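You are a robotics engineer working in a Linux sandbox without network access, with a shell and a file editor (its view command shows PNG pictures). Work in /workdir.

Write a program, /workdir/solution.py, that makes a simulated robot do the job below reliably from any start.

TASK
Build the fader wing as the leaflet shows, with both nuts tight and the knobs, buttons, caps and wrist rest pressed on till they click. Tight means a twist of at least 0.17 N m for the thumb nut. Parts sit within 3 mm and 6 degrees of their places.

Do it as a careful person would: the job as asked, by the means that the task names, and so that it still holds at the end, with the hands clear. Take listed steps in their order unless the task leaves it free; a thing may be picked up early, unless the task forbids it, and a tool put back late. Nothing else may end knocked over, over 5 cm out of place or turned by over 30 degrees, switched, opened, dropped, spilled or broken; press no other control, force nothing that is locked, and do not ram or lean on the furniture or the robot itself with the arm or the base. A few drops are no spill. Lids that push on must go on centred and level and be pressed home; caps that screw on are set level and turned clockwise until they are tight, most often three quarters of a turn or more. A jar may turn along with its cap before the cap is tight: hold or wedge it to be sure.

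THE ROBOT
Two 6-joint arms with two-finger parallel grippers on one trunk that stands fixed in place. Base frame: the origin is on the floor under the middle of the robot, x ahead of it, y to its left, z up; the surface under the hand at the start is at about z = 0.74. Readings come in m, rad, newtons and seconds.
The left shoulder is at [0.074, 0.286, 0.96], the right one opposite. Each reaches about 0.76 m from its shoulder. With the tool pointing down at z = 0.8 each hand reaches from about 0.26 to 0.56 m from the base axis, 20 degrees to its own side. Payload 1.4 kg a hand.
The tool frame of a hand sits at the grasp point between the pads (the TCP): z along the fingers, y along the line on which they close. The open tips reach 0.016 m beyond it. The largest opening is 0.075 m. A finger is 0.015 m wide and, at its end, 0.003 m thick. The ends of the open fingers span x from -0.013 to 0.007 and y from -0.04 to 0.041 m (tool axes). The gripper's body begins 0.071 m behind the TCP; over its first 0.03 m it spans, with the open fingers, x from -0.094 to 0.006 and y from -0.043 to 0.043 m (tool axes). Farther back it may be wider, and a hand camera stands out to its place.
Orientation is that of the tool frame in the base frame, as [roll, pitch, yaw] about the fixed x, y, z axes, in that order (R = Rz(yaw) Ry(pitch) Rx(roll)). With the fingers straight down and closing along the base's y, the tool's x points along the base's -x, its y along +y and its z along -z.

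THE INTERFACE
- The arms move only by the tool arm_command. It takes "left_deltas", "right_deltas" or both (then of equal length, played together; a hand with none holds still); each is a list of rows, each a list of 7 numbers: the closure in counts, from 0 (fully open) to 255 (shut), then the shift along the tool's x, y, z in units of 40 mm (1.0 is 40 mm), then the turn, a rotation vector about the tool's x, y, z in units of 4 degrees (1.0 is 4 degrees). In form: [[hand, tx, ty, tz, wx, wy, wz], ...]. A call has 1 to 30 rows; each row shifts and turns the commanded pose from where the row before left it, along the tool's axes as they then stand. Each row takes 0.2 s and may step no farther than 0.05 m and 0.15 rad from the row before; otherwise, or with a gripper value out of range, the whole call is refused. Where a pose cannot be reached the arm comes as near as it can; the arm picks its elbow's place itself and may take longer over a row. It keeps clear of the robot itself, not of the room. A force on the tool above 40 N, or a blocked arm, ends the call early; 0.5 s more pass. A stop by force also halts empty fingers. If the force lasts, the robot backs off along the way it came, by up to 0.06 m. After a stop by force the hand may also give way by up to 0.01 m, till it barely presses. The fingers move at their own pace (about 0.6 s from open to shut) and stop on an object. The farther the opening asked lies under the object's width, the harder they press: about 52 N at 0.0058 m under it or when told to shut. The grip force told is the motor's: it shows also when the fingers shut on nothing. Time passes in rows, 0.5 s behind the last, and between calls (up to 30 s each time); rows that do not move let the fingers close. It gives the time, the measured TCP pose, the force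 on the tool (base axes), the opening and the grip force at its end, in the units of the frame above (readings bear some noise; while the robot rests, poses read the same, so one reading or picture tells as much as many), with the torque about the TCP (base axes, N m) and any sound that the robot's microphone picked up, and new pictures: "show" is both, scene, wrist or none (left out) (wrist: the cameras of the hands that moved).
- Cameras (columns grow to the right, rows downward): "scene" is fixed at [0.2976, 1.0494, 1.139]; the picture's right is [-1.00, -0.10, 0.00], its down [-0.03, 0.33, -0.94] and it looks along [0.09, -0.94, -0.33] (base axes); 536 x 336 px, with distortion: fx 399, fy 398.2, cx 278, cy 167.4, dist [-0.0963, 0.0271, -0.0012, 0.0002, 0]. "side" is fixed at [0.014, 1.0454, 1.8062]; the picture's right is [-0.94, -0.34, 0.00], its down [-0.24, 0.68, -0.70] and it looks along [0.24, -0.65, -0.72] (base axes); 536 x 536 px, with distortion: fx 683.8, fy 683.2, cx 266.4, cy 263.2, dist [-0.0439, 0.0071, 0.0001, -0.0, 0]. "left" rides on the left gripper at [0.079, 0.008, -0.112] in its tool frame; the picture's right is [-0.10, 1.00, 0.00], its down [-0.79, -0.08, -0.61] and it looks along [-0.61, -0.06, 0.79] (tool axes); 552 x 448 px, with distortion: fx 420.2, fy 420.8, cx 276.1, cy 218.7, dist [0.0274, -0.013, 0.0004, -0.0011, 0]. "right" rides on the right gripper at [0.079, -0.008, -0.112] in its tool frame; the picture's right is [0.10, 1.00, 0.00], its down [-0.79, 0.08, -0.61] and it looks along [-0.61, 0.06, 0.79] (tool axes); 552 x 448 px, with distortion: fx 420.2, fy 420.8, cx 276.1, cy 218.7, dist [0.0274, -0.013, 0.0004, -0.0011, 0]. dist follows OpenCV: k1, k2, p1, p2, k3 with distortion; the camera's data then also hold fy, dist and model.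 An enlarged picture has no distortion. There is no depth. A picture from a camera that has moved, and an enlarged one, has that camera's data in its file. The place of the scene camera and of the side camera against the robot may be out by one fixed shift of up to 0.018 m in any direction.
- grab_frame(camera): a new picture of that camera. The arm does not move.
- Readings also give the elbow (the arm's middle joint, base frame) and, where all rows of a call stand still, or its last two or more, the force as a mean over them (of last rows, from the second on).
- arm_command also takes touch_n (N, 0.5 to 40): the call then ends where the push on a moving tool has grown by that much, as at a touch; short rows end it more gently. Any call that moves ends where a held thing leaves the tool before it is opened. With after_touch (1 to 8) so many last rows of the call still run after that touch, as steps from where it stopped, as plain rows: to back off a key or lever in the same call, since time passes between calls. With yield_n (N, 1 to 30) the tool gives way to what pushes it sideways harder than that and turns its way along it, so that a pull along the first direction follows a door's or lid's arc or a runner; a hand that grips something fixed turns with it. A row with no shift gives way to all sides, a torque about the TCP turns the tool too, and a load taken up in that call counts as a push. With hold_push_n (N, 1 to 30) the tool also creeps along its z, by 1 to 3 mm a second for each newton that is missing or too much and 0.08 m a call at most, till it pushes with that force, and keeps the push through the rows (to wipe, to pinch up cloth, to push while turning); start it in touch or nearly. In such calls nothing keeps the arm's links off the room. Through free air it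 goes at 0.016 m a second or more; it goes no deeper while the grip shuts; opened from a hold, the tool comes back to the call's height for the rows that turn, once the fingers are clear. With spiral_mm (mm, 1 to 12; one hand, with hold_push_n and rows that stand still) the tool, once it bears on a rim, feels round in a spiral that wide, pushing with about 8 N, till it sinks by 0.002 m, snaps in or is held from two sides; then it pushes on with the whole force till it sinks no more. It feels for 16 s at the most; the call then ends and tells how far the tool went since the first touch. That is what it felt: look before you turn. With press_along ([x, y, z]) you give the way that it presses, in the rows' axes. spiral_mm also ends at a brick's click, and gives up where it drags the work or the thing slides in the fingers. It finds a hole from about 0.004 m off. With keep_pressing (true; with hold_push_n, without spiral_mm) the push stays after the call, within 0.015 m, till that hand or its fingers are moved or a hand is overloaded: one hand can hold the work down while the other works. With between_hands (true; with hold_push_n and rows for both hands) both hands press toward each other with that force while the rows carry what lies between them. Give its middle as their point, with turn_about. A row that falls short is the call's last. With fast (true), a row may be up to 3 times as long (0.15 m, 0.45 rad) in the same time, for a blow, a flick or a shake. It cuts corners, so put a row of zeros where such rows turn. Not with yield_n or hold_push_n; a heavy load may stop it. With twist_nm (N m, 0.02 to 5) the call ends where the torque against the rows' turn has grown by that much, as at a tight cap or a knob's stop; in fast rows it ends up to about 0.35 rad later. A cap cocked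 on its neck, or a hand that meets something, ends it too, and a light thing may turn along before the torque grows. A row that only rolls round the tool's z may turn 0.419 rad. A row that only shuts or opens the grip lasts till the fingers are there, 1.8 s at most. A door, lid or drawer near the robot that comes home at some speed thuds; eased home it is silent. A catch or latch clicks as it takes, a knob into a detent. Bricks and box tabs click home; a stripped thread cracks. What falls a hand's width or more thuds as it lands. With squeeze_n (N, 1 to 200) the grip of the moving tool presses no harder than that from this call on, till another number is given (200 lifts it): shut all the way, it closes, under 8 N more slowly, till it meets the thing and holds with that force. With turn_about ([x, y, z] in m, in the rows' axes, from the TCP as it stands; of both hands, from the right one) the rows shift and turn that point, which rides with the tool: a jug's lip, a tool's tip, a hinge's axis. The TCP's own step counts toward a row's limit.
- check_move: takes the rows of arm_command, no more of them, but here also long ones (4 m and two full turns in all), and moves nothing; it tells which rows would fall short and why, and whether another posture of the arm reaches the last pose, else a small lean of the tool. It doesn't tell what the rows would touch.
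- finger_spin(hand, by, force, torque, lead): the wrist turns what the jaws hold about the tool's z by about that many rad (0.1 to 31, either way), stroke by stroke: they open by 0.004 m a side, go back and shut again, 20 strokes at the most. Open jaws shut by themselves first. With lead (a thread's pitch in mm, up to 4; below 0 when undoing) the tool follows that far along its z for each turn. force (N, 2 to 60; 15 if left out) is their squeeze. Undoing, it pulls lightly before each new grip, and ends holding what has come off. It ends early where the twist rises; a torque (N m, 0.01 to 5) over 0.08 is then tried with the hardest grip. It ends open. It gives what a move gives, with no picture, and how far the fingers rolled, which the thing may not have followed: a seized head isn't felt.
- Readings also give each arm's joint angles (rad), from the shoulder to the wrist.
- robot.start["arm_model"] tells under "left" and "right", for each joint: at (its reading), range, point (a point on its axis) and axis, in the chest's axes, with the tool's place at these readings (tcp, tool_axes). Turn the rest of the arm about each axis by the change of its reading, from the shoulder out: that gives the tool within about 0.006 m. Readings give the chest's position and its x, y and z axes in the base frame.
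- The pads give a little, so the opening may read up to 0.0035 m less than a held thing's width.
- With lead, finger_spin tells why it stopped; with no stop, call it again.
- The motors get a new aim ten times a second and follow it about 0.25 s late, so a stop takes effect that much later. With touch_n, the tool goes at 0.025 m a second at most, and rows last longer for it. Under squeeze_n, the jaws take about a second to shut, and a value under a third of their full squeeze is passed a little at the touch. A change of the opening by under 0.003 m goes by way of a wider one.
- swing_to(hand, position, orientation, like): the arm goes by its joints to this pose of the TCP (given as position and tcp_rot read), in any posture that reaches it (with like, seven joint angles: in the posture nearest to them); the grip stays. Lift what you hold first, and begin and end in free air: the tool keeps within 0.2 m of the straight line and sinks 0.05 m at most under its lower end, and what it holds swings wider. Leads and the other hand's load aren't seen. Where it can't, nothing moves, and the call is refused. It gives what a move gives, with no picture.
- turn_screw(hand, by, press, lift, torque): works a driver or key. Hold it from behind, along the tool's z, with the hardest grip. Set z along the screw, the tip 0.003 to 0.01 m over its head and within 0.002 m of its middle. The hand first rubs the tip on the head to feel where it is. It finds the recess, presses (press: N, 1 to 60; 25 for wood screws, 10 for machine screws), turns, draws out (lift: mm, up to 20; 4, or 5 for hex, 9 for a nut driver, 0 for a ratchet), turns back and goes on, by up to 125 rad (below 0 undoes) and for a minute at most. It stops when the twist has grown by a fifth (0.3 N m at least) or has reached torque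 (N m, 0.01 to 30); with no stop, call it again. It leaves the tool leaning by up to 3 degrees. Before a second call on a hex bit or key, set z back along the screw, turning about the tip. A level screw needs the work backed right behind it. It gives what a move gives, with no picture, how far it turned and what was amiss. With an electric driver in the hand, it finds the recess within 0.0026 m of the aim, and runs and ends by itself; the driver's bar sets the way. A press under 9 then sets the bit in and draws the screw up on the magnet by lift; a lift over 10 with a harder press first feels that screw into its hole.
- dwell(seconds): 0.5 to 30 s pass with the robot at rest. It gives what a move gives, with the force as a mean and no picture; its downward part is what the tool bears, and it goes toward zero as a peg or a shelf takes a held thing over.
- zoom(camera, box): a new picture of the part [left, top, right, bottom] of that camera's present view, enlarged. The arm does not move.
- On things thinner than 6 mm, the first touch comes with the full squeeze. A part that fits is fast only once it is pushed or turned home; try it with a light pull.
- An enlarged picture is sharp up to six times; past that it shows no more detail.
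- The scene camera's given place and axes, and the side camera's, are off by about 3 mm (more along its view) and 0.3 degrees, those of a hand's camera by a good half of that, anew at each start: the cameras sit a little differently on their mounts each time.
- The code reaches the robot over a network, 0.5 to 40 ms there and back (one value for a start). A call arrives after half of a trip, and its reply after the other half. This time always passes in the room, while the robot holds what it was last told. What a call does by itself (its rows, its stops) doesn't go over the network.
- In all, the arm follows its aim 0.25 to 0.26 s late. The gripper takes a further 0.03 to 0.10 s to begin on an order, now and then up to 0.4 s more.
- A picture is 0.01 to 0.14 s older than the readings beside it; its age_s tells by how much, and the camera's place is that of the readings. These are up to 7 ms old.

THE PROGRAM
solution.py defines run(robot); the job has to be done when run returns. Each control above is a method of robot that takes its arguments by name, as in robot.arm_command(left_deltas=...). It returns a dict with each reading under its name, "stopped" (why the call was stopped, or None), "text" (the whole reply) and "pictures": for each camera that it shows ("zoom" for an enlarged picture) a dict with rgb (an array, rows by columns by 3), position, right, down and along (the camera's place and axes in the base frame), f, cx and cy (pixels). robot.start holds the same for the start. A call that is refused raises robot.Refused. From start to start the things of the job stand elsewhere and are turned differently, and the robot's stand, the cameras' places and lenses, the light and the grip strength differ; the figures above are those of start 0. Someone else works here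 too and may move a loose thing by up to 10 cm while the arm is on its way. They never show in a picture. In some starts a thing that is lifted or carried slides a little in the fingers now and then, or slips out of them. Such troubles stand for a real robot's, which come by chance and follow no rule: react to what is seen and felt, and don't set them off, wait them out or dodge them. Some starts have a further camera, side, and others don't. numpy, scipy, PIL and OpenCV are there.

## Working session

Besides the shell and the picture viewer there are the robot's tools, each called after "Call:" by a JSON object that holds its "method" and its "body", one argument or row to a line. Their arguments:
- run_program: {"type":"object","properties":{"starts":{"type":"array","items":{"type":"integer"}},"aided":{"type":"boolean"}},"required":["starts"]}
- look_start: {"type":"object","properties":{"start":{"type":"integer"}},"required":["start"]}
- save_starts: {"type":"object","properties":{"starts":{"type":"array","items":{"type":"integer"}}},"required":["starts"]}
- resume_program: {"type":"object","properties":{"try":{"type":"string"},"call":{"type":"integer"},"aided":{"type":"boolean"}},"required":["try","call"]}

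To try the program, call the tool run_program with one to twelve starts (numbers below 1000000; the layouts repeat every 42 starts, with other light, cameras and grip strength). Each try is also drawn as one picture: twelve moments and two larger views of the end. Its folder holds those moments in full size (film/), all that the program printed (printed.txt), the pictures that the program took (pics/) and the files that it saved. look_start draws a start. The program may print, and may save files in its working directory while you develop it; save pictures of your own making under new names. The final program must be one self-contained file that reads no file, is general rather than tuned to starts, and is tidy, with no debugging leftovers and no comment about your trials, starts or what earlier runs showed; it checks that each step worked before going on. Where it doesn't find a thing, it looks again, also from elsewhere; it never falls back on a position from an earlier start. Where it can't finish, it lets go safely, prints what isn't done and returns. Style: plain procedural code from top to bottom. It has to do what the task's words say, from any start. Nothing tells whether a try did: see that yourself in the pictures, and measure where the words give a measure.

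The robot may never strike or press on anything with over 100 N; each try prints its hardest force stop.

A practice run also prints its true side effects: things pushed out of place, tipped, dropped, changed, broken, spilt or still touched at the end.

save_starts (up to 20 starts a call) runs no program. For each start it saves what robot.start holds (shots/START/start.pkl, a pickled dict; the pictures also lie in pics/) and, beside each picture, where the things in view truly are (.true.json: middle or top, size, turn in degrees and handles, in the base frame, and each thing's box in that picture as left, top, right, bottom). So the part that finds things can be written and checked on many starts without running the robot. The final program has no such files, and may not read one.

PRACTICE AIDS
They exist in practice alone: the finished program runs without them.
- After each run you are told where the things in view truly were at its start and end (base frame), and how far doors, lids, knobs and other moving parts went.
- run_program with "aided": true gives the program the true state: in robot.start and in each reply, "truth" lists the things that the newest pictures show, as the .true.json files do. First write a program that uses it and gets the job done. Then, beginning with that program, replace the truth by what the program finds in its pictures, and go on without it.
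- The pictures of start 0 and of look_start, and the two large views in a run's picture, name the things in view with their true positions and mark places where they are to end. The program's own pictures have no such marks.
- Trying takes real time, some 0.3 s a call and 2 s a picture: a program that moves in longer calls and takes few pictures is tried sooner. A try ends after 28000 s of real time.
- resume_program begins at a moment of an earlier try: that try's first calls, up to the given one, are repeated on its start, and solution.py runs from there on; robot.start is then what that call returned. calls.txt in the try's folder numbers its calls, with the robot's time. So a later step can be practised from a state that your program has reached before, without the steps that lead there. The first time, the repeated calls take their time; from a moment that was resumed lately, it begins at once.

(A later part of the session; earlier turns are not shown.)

```bash
cd /workdir && wc -l src/* dev/*.py tools/*; cat tools/build.sh; cat src/a_head.py src/b_shapes.py
```

```text
    82 src/a_head.py
   137 src/b_shapes.py
   236 src/c_arm.py
   172 src/d_vision.py
   145 src/e_moves.py
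   325 src/f_find.py
   146 src/g_grasp.py
   364 src/h_work.py
    24 dev/hooks.py
    16 dev/main.py
    65 dev/off.py
    29 dev/t_find.py
    41 dev/t_plan.py
    10 dev/x0.py
    40 dev/x1.py
    15 dev/x2.py
    65 dev/x3.py
     8 dev/x4.py
    23 dev/x5.py
     5 tools/build.sh
    32 tools/dry.py
     3 tools/ls.py
    16 tools/mont.py
    21 tools/rect.py
  2020 total
#!/bin/bash
# build.sh [extra files...]  -> dev build;  build.sh final -> stripped build
cd /workdir
if [ "$1" = final ]; then cat src/*.py | grep -v '#dev$' | grep -v '^\s*note(' > solution.py; else cat src/*.py dev/hooks.py "$@" > solution.py; fi
python -m py_compile solution.py && wc -l solution.py
"""Builds the fader wing with two soft arms and their hand cameras.

Poses are 4 x 4 matrices in the base frame, in metres; the shapes of things are given in millimetres.
"""
import contextlib
import functools
import itertools

import cv2
import numpy as np
from scipy.optimize import least_squares
from scipy.spatial import ConvexHull
from scipy.spatial.transform import Rotation

MM = 0.001
DEGREE = np.pi / 180
X, Y, Z = np.eye(3)
inv = np.linalg.inv
norm = np.linalg.norm


# ---------------------------------------------------------------- geometry

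def pose(rotation=np.eye(3), position=(0, 0, 0)):
    result = np.eye(4)
    result[:3, :3], result[:3, 3] = rotation, position
    return result


def turn(vector):
    return cv2.Rodrigues(np.asarray(vector, float))[0]


def turn_vector(rotation):
    return Rotation.from_matrix(rotation).as_rotvec()


def unit(vectors):
    return vectors / (norm(vectors, axis=-1, keepdims=True) + 1e-12)


def swing_between(first, second):
    """The shortest turn that takes one direction to another."""
    axis = np.cross(first, second)
    return unit(axis) * np.arctan2(norm(axis), first @ second)


def carry(frame, points):
    return points @ frame[:3, :3].T + frame[:3, 3]


def shifted(frame, shift):
    return pose(frame[:3, :3], frame[:3, 3] + shift)


def turned(frame, vector, pivot):
    rotation = turn(vector)
    return pose(rotation, pivot - rotation @ pivot) @ frame


def difference(first, second):
    """The shift and the turn that lead from one pose to another."""
    return second[:3, 3] - first[:3, 3], turn_vector(second[:3, :3] @ first[:3, :3].T)


def straight(first, second, step, angle=0.1):
    """Evenly spaced poses after the first, up to the second."""
    shift, vector = difference(first, second)
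    count = int(max(norm(shift) / step, norm(vector) / angle)) + 1
    return [pose(turn(vector * share) @ first[:3, :3], first[:3, 3] + shift * share)
            for share in np.arange(1, count + 1) / count]


def heading(vector):
    return np.arctan2(vector[1], vector[0])


def pointing_down(yaw, pitch=0.0, roll=0.0):
    """Tool axes with the camera looking toward yaw; pitch lowers the camera's side of the hand."""
    return turn(Z * yaw) @ turn(Y * (np.pi - pitch)) @ turn(X * roll)


# ---------------------------------------------------------------- shapes, as sets of convex solids

CHANNELS = (54, 18, -18, -54)


def block(xs, ys, zs):
    return np.array(list(itertools.product(xs, ys, zs)), float)


def post(x, y, half, zs):
    return block((x - half, x + half), (y - half, y + half), zs)


def lathe(profile, x=0.0, y=0.0, sides=24):
    angles = np.arange(sides) * 2 * np.pi / sides
    return np.vstack([np.c_[x + radius * np.cos(angles), y + radius * np.sin(angles), np.full(sides, z)]
                      for radius, z in profile])


def rounded(corners, radius):
    angles = np.radians([0, 30, 60, 90])
    ball = np.array([[np.cos(a) * np.cos(b), np.sin(a) * np.cos(b), np.sin(b)] for a in angles for b in angles])
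    return np.vstack([corner + np.sign(corner - corners.mean(0)) * radius * (ball - 1) for corner in corners])


def patch(xs, ys, z):
    """A rectangle drawn on a surface that faces up."""
    return block(xs, ys, [z])[[0, 2, 3, 1]]


def make_shape(solids, marks=()):
    """Lists the edges and the faces of convex solids, and the edges of flat marks drawn on them."""
    ends, sides, planes = [], [], []
    index, base = [], 0  #dev
    for solid in solids:
        hull = ConvexHull(solid)
        planes.append(np.unique(hull.equations.round(5), axis=0) * [1, 1, 1, MM])
        for k in range(3):
            normals = np.stack([hull.equations[:, :3], hull.equations[hull.neighbors[:, k], :3]], axis=1)
            real = (hull.neighbors[:, k] > np.arange(len(normals))) & (normals.prod(1).sum(1) < 0.9999)
            ends.append(solid[hull.simplices[real][:, [k - 1, k - 2]]])
            sides.append(normals[real])
            index.append(hull.simplices[real][:, [k - 1, k - 2]] + base)  #dev
        base += len(solid)  #dev
    for mark in marks:
        ends.append(np.stack([mark, np.roll(mark, 1, axis=0)], axis=1))
        sides.append(np.broadcast_to(unit(np.cross(mark[1] - mark[0], mark[2] - mark[1])), ends[-1].shape))
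        index.append(np.c_[np.arange(len(mark)), np.roll(np.arange(len(mark)), 1)] + base); base += len(mark)  #dev
    sides = np.vstack(sides)
    flatness = sides.prod(1).sum(1)
    return {"solids": solids, "marks": marks, "corners": np.vstack(solids) * MM, "ends": np.vstack(ends) * MM,
            "sides": sides, "sharp": (flatness < 0.75) | (flatness > 0.9999), "drawn": flatness > 0.9999,
            "index": np.vstack(index),  #dev
            "planes": np.vstack(planes).astype(np.float32), "first_planes": np.cumsum([0, *map(len, planes[:-1])])}


def finger_solids(opening):
    """The two fingers and their slides, in the tool's frame."""
    solids = [block((-95, 7), (-45, 45), (-92, -65))]
    sections = ((-5, 2.5, 16), (-28, 7, -8), (-48, 17, -30), (-95, 27, -51), (-95, 28, -68))
    for side in (1, -1):
        rings = [block((heel, 7), (side * opening / 2, side * (opening / 2 + thick)), [z]) for heel, thick, z in sections]
        solids += [np.vstack(pair) for pair in zip(rings, rings[1:])]
    return solids


def hand_points(opening):
    """Points all over the hand, with its camera and its motor, in the tool's frame."""
    camera = np.vstack([block([x], (-19, 19), [z]) for x, z in ((5, -108), (5, -150), (89, -108), (103, -127))])
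    solids = [*finger_solids(opening), camera, block((-76, -12), (-32, 32), (-200, -92))]
    blends = [np.linspace([1, 0], [0, 1], count) for count in (6, 7, 3)]
    return np.einsum("ai,bj,ck,sijkd->sabcd", *blends, np.reshape(solids, (-1, 2, 2, 2, 3))).reshape(-1, 3) * MM


SHUT_HAND, FINGER_TRAVEL = hand_points(0), hand_points(1000) - hand_points(0)


def hand_at(tool, opening):
    return carry(tool, SHUT_HAND + FINGER_TRAVEL * opening)


def chassis_solids():
    solids = [block((-90.3, 119.2), (-106.7, 106.7), (0, 8.9)), block((-88.8, 116.6), (-79.8, 79.8), (8.9, 10.7)),
              block((-125, -95.8), (-106.7, 106.7), (0, 20.3)), block((-95.8, -90.3), (-106.7, 106.7), (0, 32.5)),
              block((119.2, 125), (-106.7, 106.7), (0, 32.5))]
    for side in (1, -1):
        solids += [rounded(block((-125, 125), (106.7 * side, 119.2 * side), (0, 35.5)), 3.4),
                   lathe([(6.55, 8.9), (6.55, 33.3)], -20, 90 * side, 6),
                   lathe([(2.9, 33.3), (2.9, 50.7), (1.5, 52)], -20, 90 * side, 12),
                   lathe([(2.9, 20.3), (2.9, 28.9), (1.5, 30.4)], -111.2, 60 * side, 12)]
    for y in CHANNELS:
        solids += [block((-89.4, 28.2), (y + 8.3 * side, y + 11.3 * side), (10.7, 16.2)) for side in (1, -1)]
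        solids += [block(xs, (y - 11.3, y + 11.3), (10.7, 16.2)) for xs in ((-89.4, -86.4), (25.2, 28.2))]
        solids += [post(63, y, 4.8, (10.7, 36.4)), post(63, y, 2.4, (36.4, 43)), post(99, y, 6.2, (10.7, 27.1)),
                   lathe([(3.9, 27.1), (3.9, 35.5)], 99, y, 12), lathe([(2.9, 35.5), (2.9, 46.8), (1.5, 48.3)], 99, y, 12)]
    return solids


def plate_marks():
    marks = [patch((4.1, 20), (-74, 74), 19.2), *(lathe([(3.75, 2.5)], -35, y, 12) for y in (90, -90))]
    for y in CHANNELS:
        marks += [patch((-89.3, -12.7), (y - 2.9, y + 2.9), 2.5), patch((5.3, 18.7), (y - 16.5, y + 16.5), 19.2)]
        marks += [patch((x - 6.8, x + 6.8), (y - 6.8, y + 6.8), 2.5) for x in (48, 84)]
    return marks


CHASSIS = make_shape(chassis_solids(), [patch((1.7, 22), (y - 6.2, y + 6.2), 10.8) for y in CHANNELS])
FADER = make_shape([block((-55, 33.1), (-7.7, 7.7), (0, 21.5)), block((33.1, 55), (-7.7, 7.7), (0, 3.8)),
                    lathe([(7.8, 3.8), (7.8, 17.7)], 45.6), lathe([(5, 17.7), (5, 21.2)], 45.6),
                    block((-20.2, -10.2), (-1.2, 1.2), (21.5, 26.8)), block((-18.7, -11.7), (-1, 1), (26.8, 36.8))],
                   [patch((-42.1, 30.5), (-1.33, 1.33), 21.6)])
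CAP = make_shape([rounded(block((-12, 12), (-6.5, 6.5), (0, 14.1)), 1.5)], [patch((-1.05, 1.05), (-6.1, 6.1), 14.25)])
BUTTON = make_shape([rounded(post(0, 0, 8, (0, 13.1)), 1.7)], [patch((-2.8, 2.8), (-2.8, 2.8), -0.1)[::-1]])
KNOB = make_shape([lathe([(8.55, 0), (8.55, 2), (6.5, 5)]), lathe([(7.85, 1), (7.85, 16.8), (6.95, 19)])],
                  [lathe([(3.35, -0.1)], sides=16)[::-1]])
NUT = make_shape([lathe([(7.6, 0), (7.6, 8)]), lathe([(6, 4.8), (11.05, 7.3), (11.05, 16), (10.35, 17.1)])],
                 [lathe([(3.4, 17.2)], sides=16), lathe([(4.5, -0.1)], sides=16)[::-1]])
PLATE = make_shape([block((-109.4, 109.2), (-106.2, 106.2), (0, 2.4)), rounded(block((3.7, 20.4), (-76, 76), (0, 19.1)), 1.5)],
                   plate_marks())
REST = make_shape([rounded(block((-13, 13), (-100, 100), (0, 21)), 2)],
                  [lathe([(3.4, -0.1)], 0, y, 12)[::-1] for y in (60, -60)])

ROBOT_STAND = [block((-100, 164), (-460, 460), (0, 875))]

# The bench around the chassis: the board, the leaflet's stand, the bins and the wall.
BENCH = [block((-160, 160), (-400, 400), (-9, 0)), block((-400, 600), (-1200, -780), (0, 900)),
         *(block((195 + 20 * k, 600), (-220, 220), (0, 40 + 40 * k)) for k in range(8)),
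         *(block((x, 600), (420 * side, 900 * side), (0, top)) for x, top in ((225, 115), (300, 220)) for side in (1, -1))]
BOARD_EDGE = make_shape(BENCH[:1])

# What the small parts go onto, from their seats.
STEMS = {"nut": make_shape([lathe([(2.9, 0), (2.9, 15.7), (1.5, 17)])]),
         "button": make_shape([post(0, 0, 2.4, (-0.1, 6.5))]),
         "knob": make_shape([lathe([(2.9, -1), (2.9, 10.3), (1.5, 11.8)])]),
         "cap": make_shape([block((-3.5, 3.5), (-1, 1), (1, 11))])}
```

```bash
cd /workdir && cat src/c_arm.py src/d_vision.py
```

```text
# ---------------------------------------------------------------- the arms

SHOULDER, UPPER_ARM, FOREARM, WRIST = 0.02, 0.264, np.hypot(0.245, 0.06), 0.0739
FOREARM_BEND = np.arctan2(0.06, 0.245)
WRIST_TO_TCP = np.array([0.044, 0.0, 0.1663])
PAD = np.array([0.001, 0.0, 0.011])                          # where the fingertips hold a thing, from the TCP
JOINT_LOW = np.array([-2.5, -1.45, 0.42, -1.49, -1.48, -2.02])
JOINT_HIGH = np.array([2.5, 2.0, 2.9, 1.49, 1.48, 2.02])
LINK_WEIGHTS = 9.81 * np.array([0.0, 1.3, 1.0, 0.45, 0.4, 0.7])
STIFFNESS = np.array([80.0, 80.0, 80.0, 10.0, 10.0, 10.0])   # N m per rad that a motor trails its aim
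FLEX = np.array([0.0, 1.7, 1.5, 11.0, 6.0, 0.0]) * 1e-3      # rad per N m that the readings miss
PLAY = np.array([2.5, 0.9, 0.9, 1.3, 1.3, 0.8]) * 1e-3       # rad that a pulling motor runs ahead of its joint
FRICTION = np.array([7.5, 10.5, 10, 11, 13, 11]) * 1e-3      # rad of lead that keeps an unloaded joint moving


def chain(joints):
    """Points on the joint axes, these axes and the tool's pose, from the arm's foot."""
    swing = turn(Z * joints[0])
    pitches = np.cumsum(joints[1:4]) - [0, FOREARM_BEND, 0]
    links = np.c_[np.sin(pitches), np.zeros(3), np.cos(pitches)] * [[UPPER_ARM], [FOREARM], [WRIST]]
    points = np.cumsum([0 * X, SHOULDER * X, *links, 0 * X], axis=0) @ swing.T
    wrist = swing @ turn(Y * pitches[2])
    axes = wrist @ turn(X * joints[4]) @ turn(Z * joints[5])
    return (points, np.array([Z, *[swing[:, 1]] * 3, wrist[:, 0], axes[:, 2]]),
            pose(axes, points[5] + axes @ WRIST_TO_TCP))


def solve_chain(tool):
    """The joint angles that give a tool pose, from the arm's foot, with the elbow up."""
    wrist = tool[:3, 3] - tool[:3, :3] @ WRIST_TO_TCP
    swing = heading(wrist)
    axes = turn(-Z * swing) @ tool[:3, :3]
    pitch = np.arctan2(axes[0, 2], axes[2, 2]) % (2 * np.pi)
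    out, up = norm(wrist[:2]) - SHOULDER - WRIST * np.sin(pitch), wrist[2] - WRIST * np.cos(pitch)
    elbow = np.arccos(np.clip((out ** 2 + up ** 2 - UPPER_ARM ** 2 - FOREARM ** 2) / (2 * UPPER_ARM * FOREARM), -1, 1))
    lean = np.arctan2(out, up) - np.arctan2(FOREARM * np.sin(elbow), UPPER_ARM + FOREARM * np.cos(elbow))
    return np.array([swing, lean, elbow + FOREARM_BEND, pitch - lean - elbow - FOREARM_BEND,
                     -np.arcsin(np.clip(axes[1, 2], -1, 1)), np.arctan2(axes[1, 0], axes[1, 1])])


def burden(joints):
    """The torque of the arm's own weight on each joint."""
    points, axes, tool = chain(joints)
    middles = np.vstack([(points[:4] + points[1:5]) / 2, points[5] + [[0, 0, 0.02], [0.015, 0, 0.08]] @ tool[:3, :3].T])
    levers = ((middles[None] - points[:, None]) * np.cross(-Z, axes)[:, None]).sum(2)
    return np.triu(levers) @ LINK_WEIGHTS


def read_pose(reply, side):
    return pose(Rotation.from_euler("xyz", reply[side + "_tcp_rot"]).as_matrix(), reply[side + "_position"])


def camera_pose(picture):
    axes = Rotation.from_matrix(np.c_[picture["right"], picture["down"], picture["along"]])
    return pose(axes.as_matrix(), picture["position"])


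def new_arm(robot, side):
    start = robot.start
    mount = inv(read_pose(start, side)) @ camera_pose(start["pictures"][side])
    foot = np.add(start["chest position"], np.multiply(start["arm_model"][side]["point"][0], [1, 1, 0]))
    arm = {"robot": robot, "side": side, "foot": foot, "lens": start["pictures"][side], "read_mount": mount,
           "mount": mount, "base": pose(position=foot), "fitted_base": pose(position=foot),
           "offsets": np.zeros(6), "sightings": [],
           "load": 0.0, "sticking": np.full((2, 6), 1.7), "closure": 0, "heard": "", "parked": False, "shunned": []}
    take_reply(arm, start)
    arm["aim"] = arm["joints"]
    return arm


def take_reply(arm, reply):
    side = arm["side"]
    arm["joints"] = solve_chain(shifted(read_pose(reply, side), -arm["foot"]))
    arm["width"] = reply[side + "_gripper_width"]
    arm["heard"] += str(reply.get("heard", ""))
    arm["reply"] = reply
    set_load(arm, arm["load"])


def set_load(arm, newtons):
    """Reckons the joints' friction, droop and bending with a weight in the hand."""
    arm["load"], torques = newtons, burden(arm["joints"])
    carried = newtons * joint_rates(arm, true_pose(arm, arm["joints"])[:3, 3])[:, 2]
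    arm["friction"] = FRICTION + 1.15e-3 * np.abs(torques - carried)
    arm["droop"] = carried / STIFFNESS - 0.3e-3 * torques * [0, 1, 0, 0, 0, 0]
    arm["bend"] = -FLEX * carried


def lost_motion(arm):
    """How far the joints lag behind their readings by gear play and under a load."""
    return PLAY * np.tanh(2.5 * (arm["aim"] - arm["joints"] - arm["droop"]) / arm["friction"]) - arm["bend"]


def true_pose(arm, joints):
    return arm["base"] @ chain(joints + arm["offsets"] + FLEX * burden(joints))[2]


def tool_pose(arm):
    """Where the tool truly is."""
    return true_pose(arm, arm["joints"] - lost_motion(arm))


def joints_for(arm, tool):
    joints = solve_chain(inv(arm["base"]) @ tool) - arm["offsets"]
    return joints - FLEX * burden(joints)


def reach_margin(arm, tool):
    joints = joints_for(arm, tool)
    return min((joints - JOINT_LOW).min(), (JOINT_HIGH - joints).min())


def rows_through(arm, poses):
    steps = [inv(first) @ second for first, second in zip([chain(arm["aim"])[2], *poses], poses)]
    return [[arm["closure"], *(step[:3, 3] / 0.04).tolist(), *(turn_vector(step[:3, :3]) / (4 * DEGREE)).tolist()]
            for step in steps]


def send(arm, aims, **options):
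    """Aims the motors at these joint angles in turn. Tells whether the call ran to its end."""
    aims = np.clip(aims, JOINT_LOW - 0.035, JOINT_HIGH + 0.035)
    corners = [chain(aim)[2] for aim in [arm["aim"], *aims]]
    rows = rows_through(arm, [tool for pair in zip(corners, corners[1:]) for tool in straight(*pair, 0.048, 0.145)])
    arm["aim"] = aims[-1]
    before = arm["joints"]  #dev
    for first in range(0, len(rows), 30):
        reply = arm["robot"].arm_command(**{arm["side"] + "_deltas": rows[first:first + 30]}, **options)
        take_reply(arm, reply)
        if reply["stopped"] or "out of reach" in reply["text"]:
            reset_aim(arm)
            return False
    keep("send", side=arm["side"], aims=aims, before=before, after=arm["joints"], reply={k: v for k, v in reply.items() if k.startswith(arm["side"] + "_")})  #dev
    return True


def reset_aim(arm):
    """Aims the motors at where the joints are, after a call that left their aim unknown."""
    side, reply = arm["side"], arm["reply"]
    arm["aim"] = arm["joints"]
    with contextlib.suppress(arm["robot"].Refused):
        take_reply(arm, arm["robot"].swing_to(hand=side, position=list(reply[side + "_position"]),
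                                              orientation=list(reply[side + "_tcp_rot"]),
                                              like=list(reply[side + "_joint angles"])))


def robot_allows(arm, tool):
    """Asks the robot whether the hand can come down to a pose, with some room to spare, without meeting the trunk."""
    last = [joints_for(arm, shifted(tool, [-0.005, 0, height])) for height in (0.1, 0.05, -0.005)]
    path = [*np.linspace(arm["aim"], np.clip(last[0], JOINT_LOW, JOINT_HIGH), 6)[1:], *last[1:]]
    rows = rows_through(arm, [chain(np.clip(joints, JOINT_LOW, JOINT_HIGH))[2] for joints in path])
    return arm["side"] + " hand would fall short" not in arm["robot"].check_move(**{arm["side"] + "_deltas": rows})


def present(arm):
    return arm["joints"] - lost_motion(arm)


def at_ease(arm):
    """The aim at which no motor pulls on its joint."""
    return arm["joints"] + arm["droop"]


def drive(arm, goals):
    """Takes the joints through the goals, each led by as much as its friction needs."""
    last, ways, aims = present(arm), np.zeros(6), []
    for goal in goals:
        moving = np.abs(goal - last) > 0.001
        ways, last = np.where(moving, np.sign(goal - last), ways), np.where(moving, goal, last)
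        aims.append(last - arm["bend"] + arm["droop"] + ways * arm["friction"])
    return send(arm, aims + aims[-1:] * 2)


def glide(arm, *goals, step=0.008):
    """Moves the tool on straight lines through the goals."""
    legs = zip([tool_pose(arm), *goals], goals)
    return drive(arm, [joints_for(arm, tool) for leg in legs for tool in straight(*leg, step, 0.06)])


def joint_rates(arm, point):
    """For each joint, how a point that rides on the tool shifts and turns with it."""
    points, axes, _ = chain(arm["joints"] + arm["offsets"])
    return np.c_[np.cross(axes, point - carry(arm["base"], points)), axes]


def nudge(arm, change):
    """Moves joints by less than they jump when they break loose, with a short tug. Learns how hard each sticks."""
    before, ways, ease = present(arm), np.sign(change), at_ease(arm)
    cells = (ways > 0).astype(int), np.arange(6)
    send(arm, [ease + ways * arm["sticking"][cells] * arm["friction"] + 1.6 * change, ease, ease])
    short = ways * (change + before - present(arm)) / arm["friction"]
    arm["sticking"][cells] = np.clip(arm["sticking"][cells] + np.clip(short, -0.3, 0.3), 0.8, 3.2)
    note("nudge", change * 1000, (present(arm) - before) * 1000, arm["sticking"][cells], level=2)


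def line_up(arm, held, goal, tolerance, gap=0.0):
    """Nudges a frame that rides on the tool till a dip of the shoulder by the gap would bring it to the goal.

    The tolerances are sideways, in height and in yaw.
    """
    for _ in range(12):
        now = tool_pose(arm) @ held
        shift, vector = difference(now, goal)
        rates = joint_rates(arm, now[:3, 3])[:, [0, 1, 2, 5]]
        along_arc = np.eye(4) - np.outer([0, 0, 1, 0], rates[1] * [1, 1, 0, 0] / rates[1, 2])
        miss, rates = np.r_[shift, vector[2]] @ along_arc + [0, 0, gap, 0], rates @ along_arc
        note("line_up", miss * 1000, vector[:2] * 1000, level=2)
        wrong = np.array([norm(miss[:2]), abs(miss[2]), abs(miss[3])]) > tolerance
        if not wrong.any() or norm(vector[:2]) > 0.09:
            break
        joints, rows = ([1, 3, 4, 5], [0, 1, 2, 3]) if wrong[1] else ([3, 4, 5], [0, 1, 3])
        change = np.zeros(6)
        change[joints] = np.linalg.lstsq(rates[joints][:, rows].T, miss[rows], rcond=0.02)[0]
        nudge(arm, np.clip(change, -0.02, 0.02) * (np.abs(change) > [0, 0, 0, 0.0006, 0.0008, tolerance[2] / 2]))
    return norm(miss[:3])


def dip(arm, depth):
    """Lowers the hand by the shoulder alone, which keeps the other joints where they were nudged."""
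    shoulder = np.eye(6)[1]
    lead = depth / -joint_rates(arm, tool_pose(arm)[:3, 3])[1, 2]
    send(arm, [at_ease(arm) + shoulder * (1.3 * arm["friction"] + lead * share) for share in (0.3, 0.6, 1, 1)])


def press(arm, goal, force):
    """Pulls the tool to a pose and presses it down there, shaking the joints free of their friction."""
    aim = joints_for(arm, goal) + arm["droop"] - force * joint_rates(arm, carry(goal, PAD))[:, 2] / STIFFNESS
    phases = np.arange(7)[:, None] * [1.05, 1.57, 1.57, 1.05, 1.05, 1.05] + [1.57, 0, 3.14, 0, 4.71, 0.5]
    sway = np.sin(phases) * np.linspace(1, 0.5, 7)[:, None] * arm["friction"] * [1, 0.5, 0.5, 1, 1, 1]
    return send(arm, [(arm["aim"] + aim) / 2, *(aim + sway), aim])


def set_opening(arm, width):
    arm["closure"] = int(np.clip(255 * (1 - width / 0.075), 0, 255))
    send(arm, [at_ease(arm)] * 3)


# ---------------------------------------------------------------- fitting shapes to pictures

def project(view, points):
    seen = carry(inv(view["camera"]), points)
    return seen[..., :2] / np.maximum(seen[..., 2:], 0.005) * view["f"] + view["centre"]


def rays(view, pixels):
    flat = (np.asarray(pixels, float) - view["centre"]) / view["f"]
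    return unit(np.concatenate([flat, np.ones_like(flat[..., :1])], axis=-1) @ view["camera"][:3, :3].T)


def on_level(view, pixels, height):
    """Where the sight lines through these pixels meet a level plane."""
    ray, eye = rays(view, pixels), view["camera"][:3, 3]
    return eye + ray * (height - eye[2]) / np.minimum(ray[..., 2:], -0.05)


def silhouette(view, solids, frame):
    mask = np.zeros(view["rgb"].shape[:2], np.uint8)
    for solid in solids:
        cv2.fillConvexPoly(mask, cv2.convexHull(project(view, carry(frame, solid * MM)).astype(np.int32)), 1)
    return mask > 0


def in_view(view, points, border=4):
    pixels = project(view, points)
    inside = ((pixels > border) & (pixels < np.array(view["rgb"].shape[1::-1]) - border - 1)).all(1)
    columns, rows = (pixels * inside[:, None]).astype(int).T
    return inside & ~view["covered"][rows, columns]


def look(arm, point=None, span=None):
    """A picture from the arm's camera: its whole view, or enlarged to show span metres around a point."""
    lens = arm["lens"]
    size = np.array(lens["rgb"].shape[1::-1])
    middle, half = size / 2, size / 2
    if point is not None:
        seen = carry(inv(tool_pose(arm) @ arm["mount"]), point)
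        half = half * np.clip(lens["f"] * span / seen[2] / size[1], 1 / 6, 1)
        middle = np.clip(seen[:2] / seen[2] * lens["f"] + [lens["cx"], lens["cy"]], half, size - half)
    corners = np.clip(np.r_[middle - half, middle + half], 0, np.r_[size, size])
    picture = arm["robot"].zoom(camera=arm["side"], box=corners.tolist())["pictures"]["zoom"]
    joints = solve_chain(shifted(camera_pose(picture) @ inv(arm["read_mount"]), -arm["foot"])) - lost_motion(arm)
    tool = true_pose(arm, joints)
    view = {"rgb": picture["rgb"], "f": picture["f"], "centre": np.array([picture["cx"], picture["cy"]]),
            "joints": joints, "tool": tool, "camera": tool @ arm["mount"]}
    view["covered"] = silhouette(view, finger_solids(arm["width"] / MM - 0.5), tool)
    keep_view(arm, view)  #dev
    return view


def hidden(shape, eye, points):
    """Which of these points the shape's own solids hide from the eye."""
    normals = shape["planes"][:, :3].T
    slope = unit(eye - points).astype(np.float32) @ normals
    slope[np.abs(slope) < 1e-7] = 1e-7
    meet = -(points.astype(np.float32) @ normals + shape["planes"][:, 3] + 0.05 * MM) / slope
    enter = np.maximum.reduceat(np.where(slope < 0, meet, 0), shape["first_planes"], axis=1)
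    leave = np.minimum.reduceat(np.where(slope > 0, meet, 9), shape["first_planes"], axis=1)
    return (np.maximum(enter, 0.4 * MM) < leave).any(1)


def outline(view, shape, frame, count=300, among=True):
    """Points on the edges that a shape shows in a view, and the edges' directions, in the shape's frame."""
    eye = carry(inv(frame), view["camera"][:3, 3])
    facing = ((eye - shape["ends"][:, :1]) * shape["sides"]).sum(2) > 0
    edges = np.flatnonzero(((facing[:, 0] != facing[:, 1]) | (facing[:, 0] & shape["sharp"])) & among)
    starts, ends = shape["ends"][edges].transpose(1, 0, 2)
    lengths = norm(unit(starts - eye) - unit(ends - eye), axis=1) * view["f"] + 1e-9
    along = np.cumsum(lengths)
    marks = np.arange(0.5, lengths.sum(), 3.0)
    edge = np.searchsorted(along, marks)
    ways = (starts - ends)[edge]
    points = ends[edge] + ways * ((along[edge] - marks) / lengths[edge])[:, None]
    chosen = np.flatnonzero(in_view(view, carry(frame, points)))
    chosen = chosen[::len(chosen) // count + 1]
    chosen = chosen[~hidden(shape, eye, points[chosen])]
    view["dev_edge"] = (edges[edge][chosen], ((along[edge] - marks) / lengths[edge])[chosen])  #dev
    return points[chosen], unit(ways[chosen])


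def vivid(image, blur):
    """A smoothed picture with stronger colours, so that shadows count for less."""
    fine, coarse = (cv2.GaussianBlur(image.astype(np.float32), (0, 0), sigma) for sigma in (blur, 1.6 * blur))
    return np.maximum(fine + 1.5 * (coarse - coarse.mean(2, keepdims=True)), 0)


def find_edges(view, points, ways, reach):
    """Looks across each expected edge: the way across, the pixels to the edge found and its weight."""
    if "smooth" not in view:
        view["smooth"] = vivid(view["rgb"], 0.7)
    pixels = project(view, points)
    along = unit(project(view, points + 0.1 * MM * ways) - pixels)
    across = along[:, ::-1] * [1, -1]
    steps = np.arange(-reach - 1.5, reach + 1.6, 0.5)
    spots = pixels[:, None] + steps[:, None] * across[:, None]
    profile = sum(cv2.remap(view["smooth"], (spots + aside * along[:, None]).astype(np.float32), None,
                            cv2.INTER_LINEAR, borderMode=cv2.BORDER_REPLICATE) for aside in (-1.5, 0, 1.5)) / 3
    contrast = norm(profile[:, 4:] - profile[:, :-4], axis=2) / (profile.mean((1, 2)) + 25)[:, None]
    peaks = (contrast[:, 1:-1] >= contrast[:, 2:]) & (contrast[:, 1:-1] > np.maximum(contrast[:, :-2], 0.06))
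    best = (peaks * np.sqrt(contrast[:, 1:-1]) * np.exp(-(steps[3:-3] / reach) ** 2)).argmax(1)
    rows = np.arange(len(best))
    before, top, after = (contrast[rows, best + k] for k in range(3))
    weights = peaks[rows, best] * np.minimum(top / 0.25, 1)
    gaps = steps[best + 3] + 0.25 * (before - after) / (before - 2 * top + after - 1e-9)
    return across, np.where(weights > 0, gaps, 0), weights


def pixel_rates(view, points, across):
    """How many pixels each point moves across its edge for a metre of shift."""
    seen = carry(inv(view["camera"]), points)
    rates = np.c_[across, -(across * seen[:, :2]).sum(1) / seen[:, 2]] * (view["f"] / seen[:, 2:])
    return rates @ view["camera"][:3, :3].T


def track(view, shape, guess, reach, slack=(0.02, 0.02, 0.02, 0.1, 0.1, 0.1), count=300):
    """Moves a shape until its edges lie on the picture's, from up to reach metres off.

    slack tells how far the guess may be out, along and about the base axes.
    Gives the pose and the share of the edges that were found there.
    """
    frame = guess
    pixels = np.clip(reach * view["f"] / norm(guess[:3, 3] - view["camera"][:3, 3]), 3, 40)
    for stage, width in enumerate(np.r_[np.geomspace(pixels, 2.5, int(3 * np.log(pixels / 2.5)) + 2), 2.5]):
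        if stage % 2 == 0:
            samples, ways = outline(view, shape, frame, count)
        if len(samples) < 12:
            return guess, 0.0
        points = carry(frame, samples)
        across, gaps, weights = find_edges(view, points, ways @ frame[:3, :3].T, width)
        rates = pixel_rates(view, points, across)
        rates = np.c_[rates, np.cross(points - frame[:3, 3], rates)]
        hold, drift, step = (width / np.array(slack)) ** 2, np.r_[difference(guess, frame)], np.zeros(6)
        for share in (1, 0.6, 0.35, 0.25):
            trust = weights / (1 + ((gaps - rates @ step) / (width * share)) ** 2) ** 2
            step = np.linalg.solve(rates.T * trust @ rates + np.diag(hold), rates.T @ (trust * gaps) - hold * drift)
        frame = shifted(turned(frame, step[3:], frame[:3, 3]), step[:3])
    return frame, np.mean((weights > 0) & (np.abs(gaps - rates @ step) < 1.2))


def edge_maps(image):
    """For eight directions, how strongly each pixel lies on an edge across that direction."""
    level = np.log(vivid(image, 0.5) + 25)
    right, down = cv2.Sobel(level, -1, 1, 0) / 4, cv2.Sobel(level, -1, 0, 1) / 4
    slopes = [norm(right * np.cos(angle) + down * np.sin(angle), axis=2) for angle in np.arange(8) * np.pi / 8]
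    return [cv2.GaussianBlur(np.clip((slopes[k] - slopes[k - 4]) / 0.3, -0.3, 1).astype(np.float32), (0, 0), 1)
            for k in range(8)]


def slide(view, shape, guesses, reach):
    """Slides each guess over the picture, as a turn of the camera would. Gives the matches, the best first."""
    density = view["f"] / norm(guesses[0][:3, 3] - view["camera"][:3, 3])
    scale = min(0.5, 1.3 / MM / density)
    radius = int(reach * density * scale) + 1
    small = cv2.resize(view["rgb"], None, fx=scale, fy=scale, interpolation=cv2.INTER_AREA)
    maps = [np.pad(layer, (radius, radius + 1)) for layer in edge_maps(small)]
    matches = []
    for guess in guesses:
        samples, ways = outline(view, shape, guess, 600 if len(shape["marks"]) > 2 else 100)
        pixels = project(view, carry(guess, samples))
        along = project(view, carry(guess, samples + 0.1 * MM * ways)) - pixels
        layers = np.round(np.arctan2(-along[:, 0], along[:, 1]) / np.pi * 8).astype(int) % 8
        votes = np.zeros((2 * radius + 1,) * 2, np.float32)
        for (column, row), layer in zip((pixels * scale).astype(int), layers):
            votes += maps[layer][row:row + len(votes), column:column + len(votes)]
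        down, right = (np.array(np.unravel_index(votes.argmax(), votes.shape)) - radius) / scale / view["f"]
        matches.append((votes.max() / (len(samples) + 20),
                        turned(guess, view["camera"][:3, :3] @ [-down, right, 0], view["camera"][:3, 3])))
    return [frame for _, frame in sorted(matches, key=lambda match: -match[0])]
```

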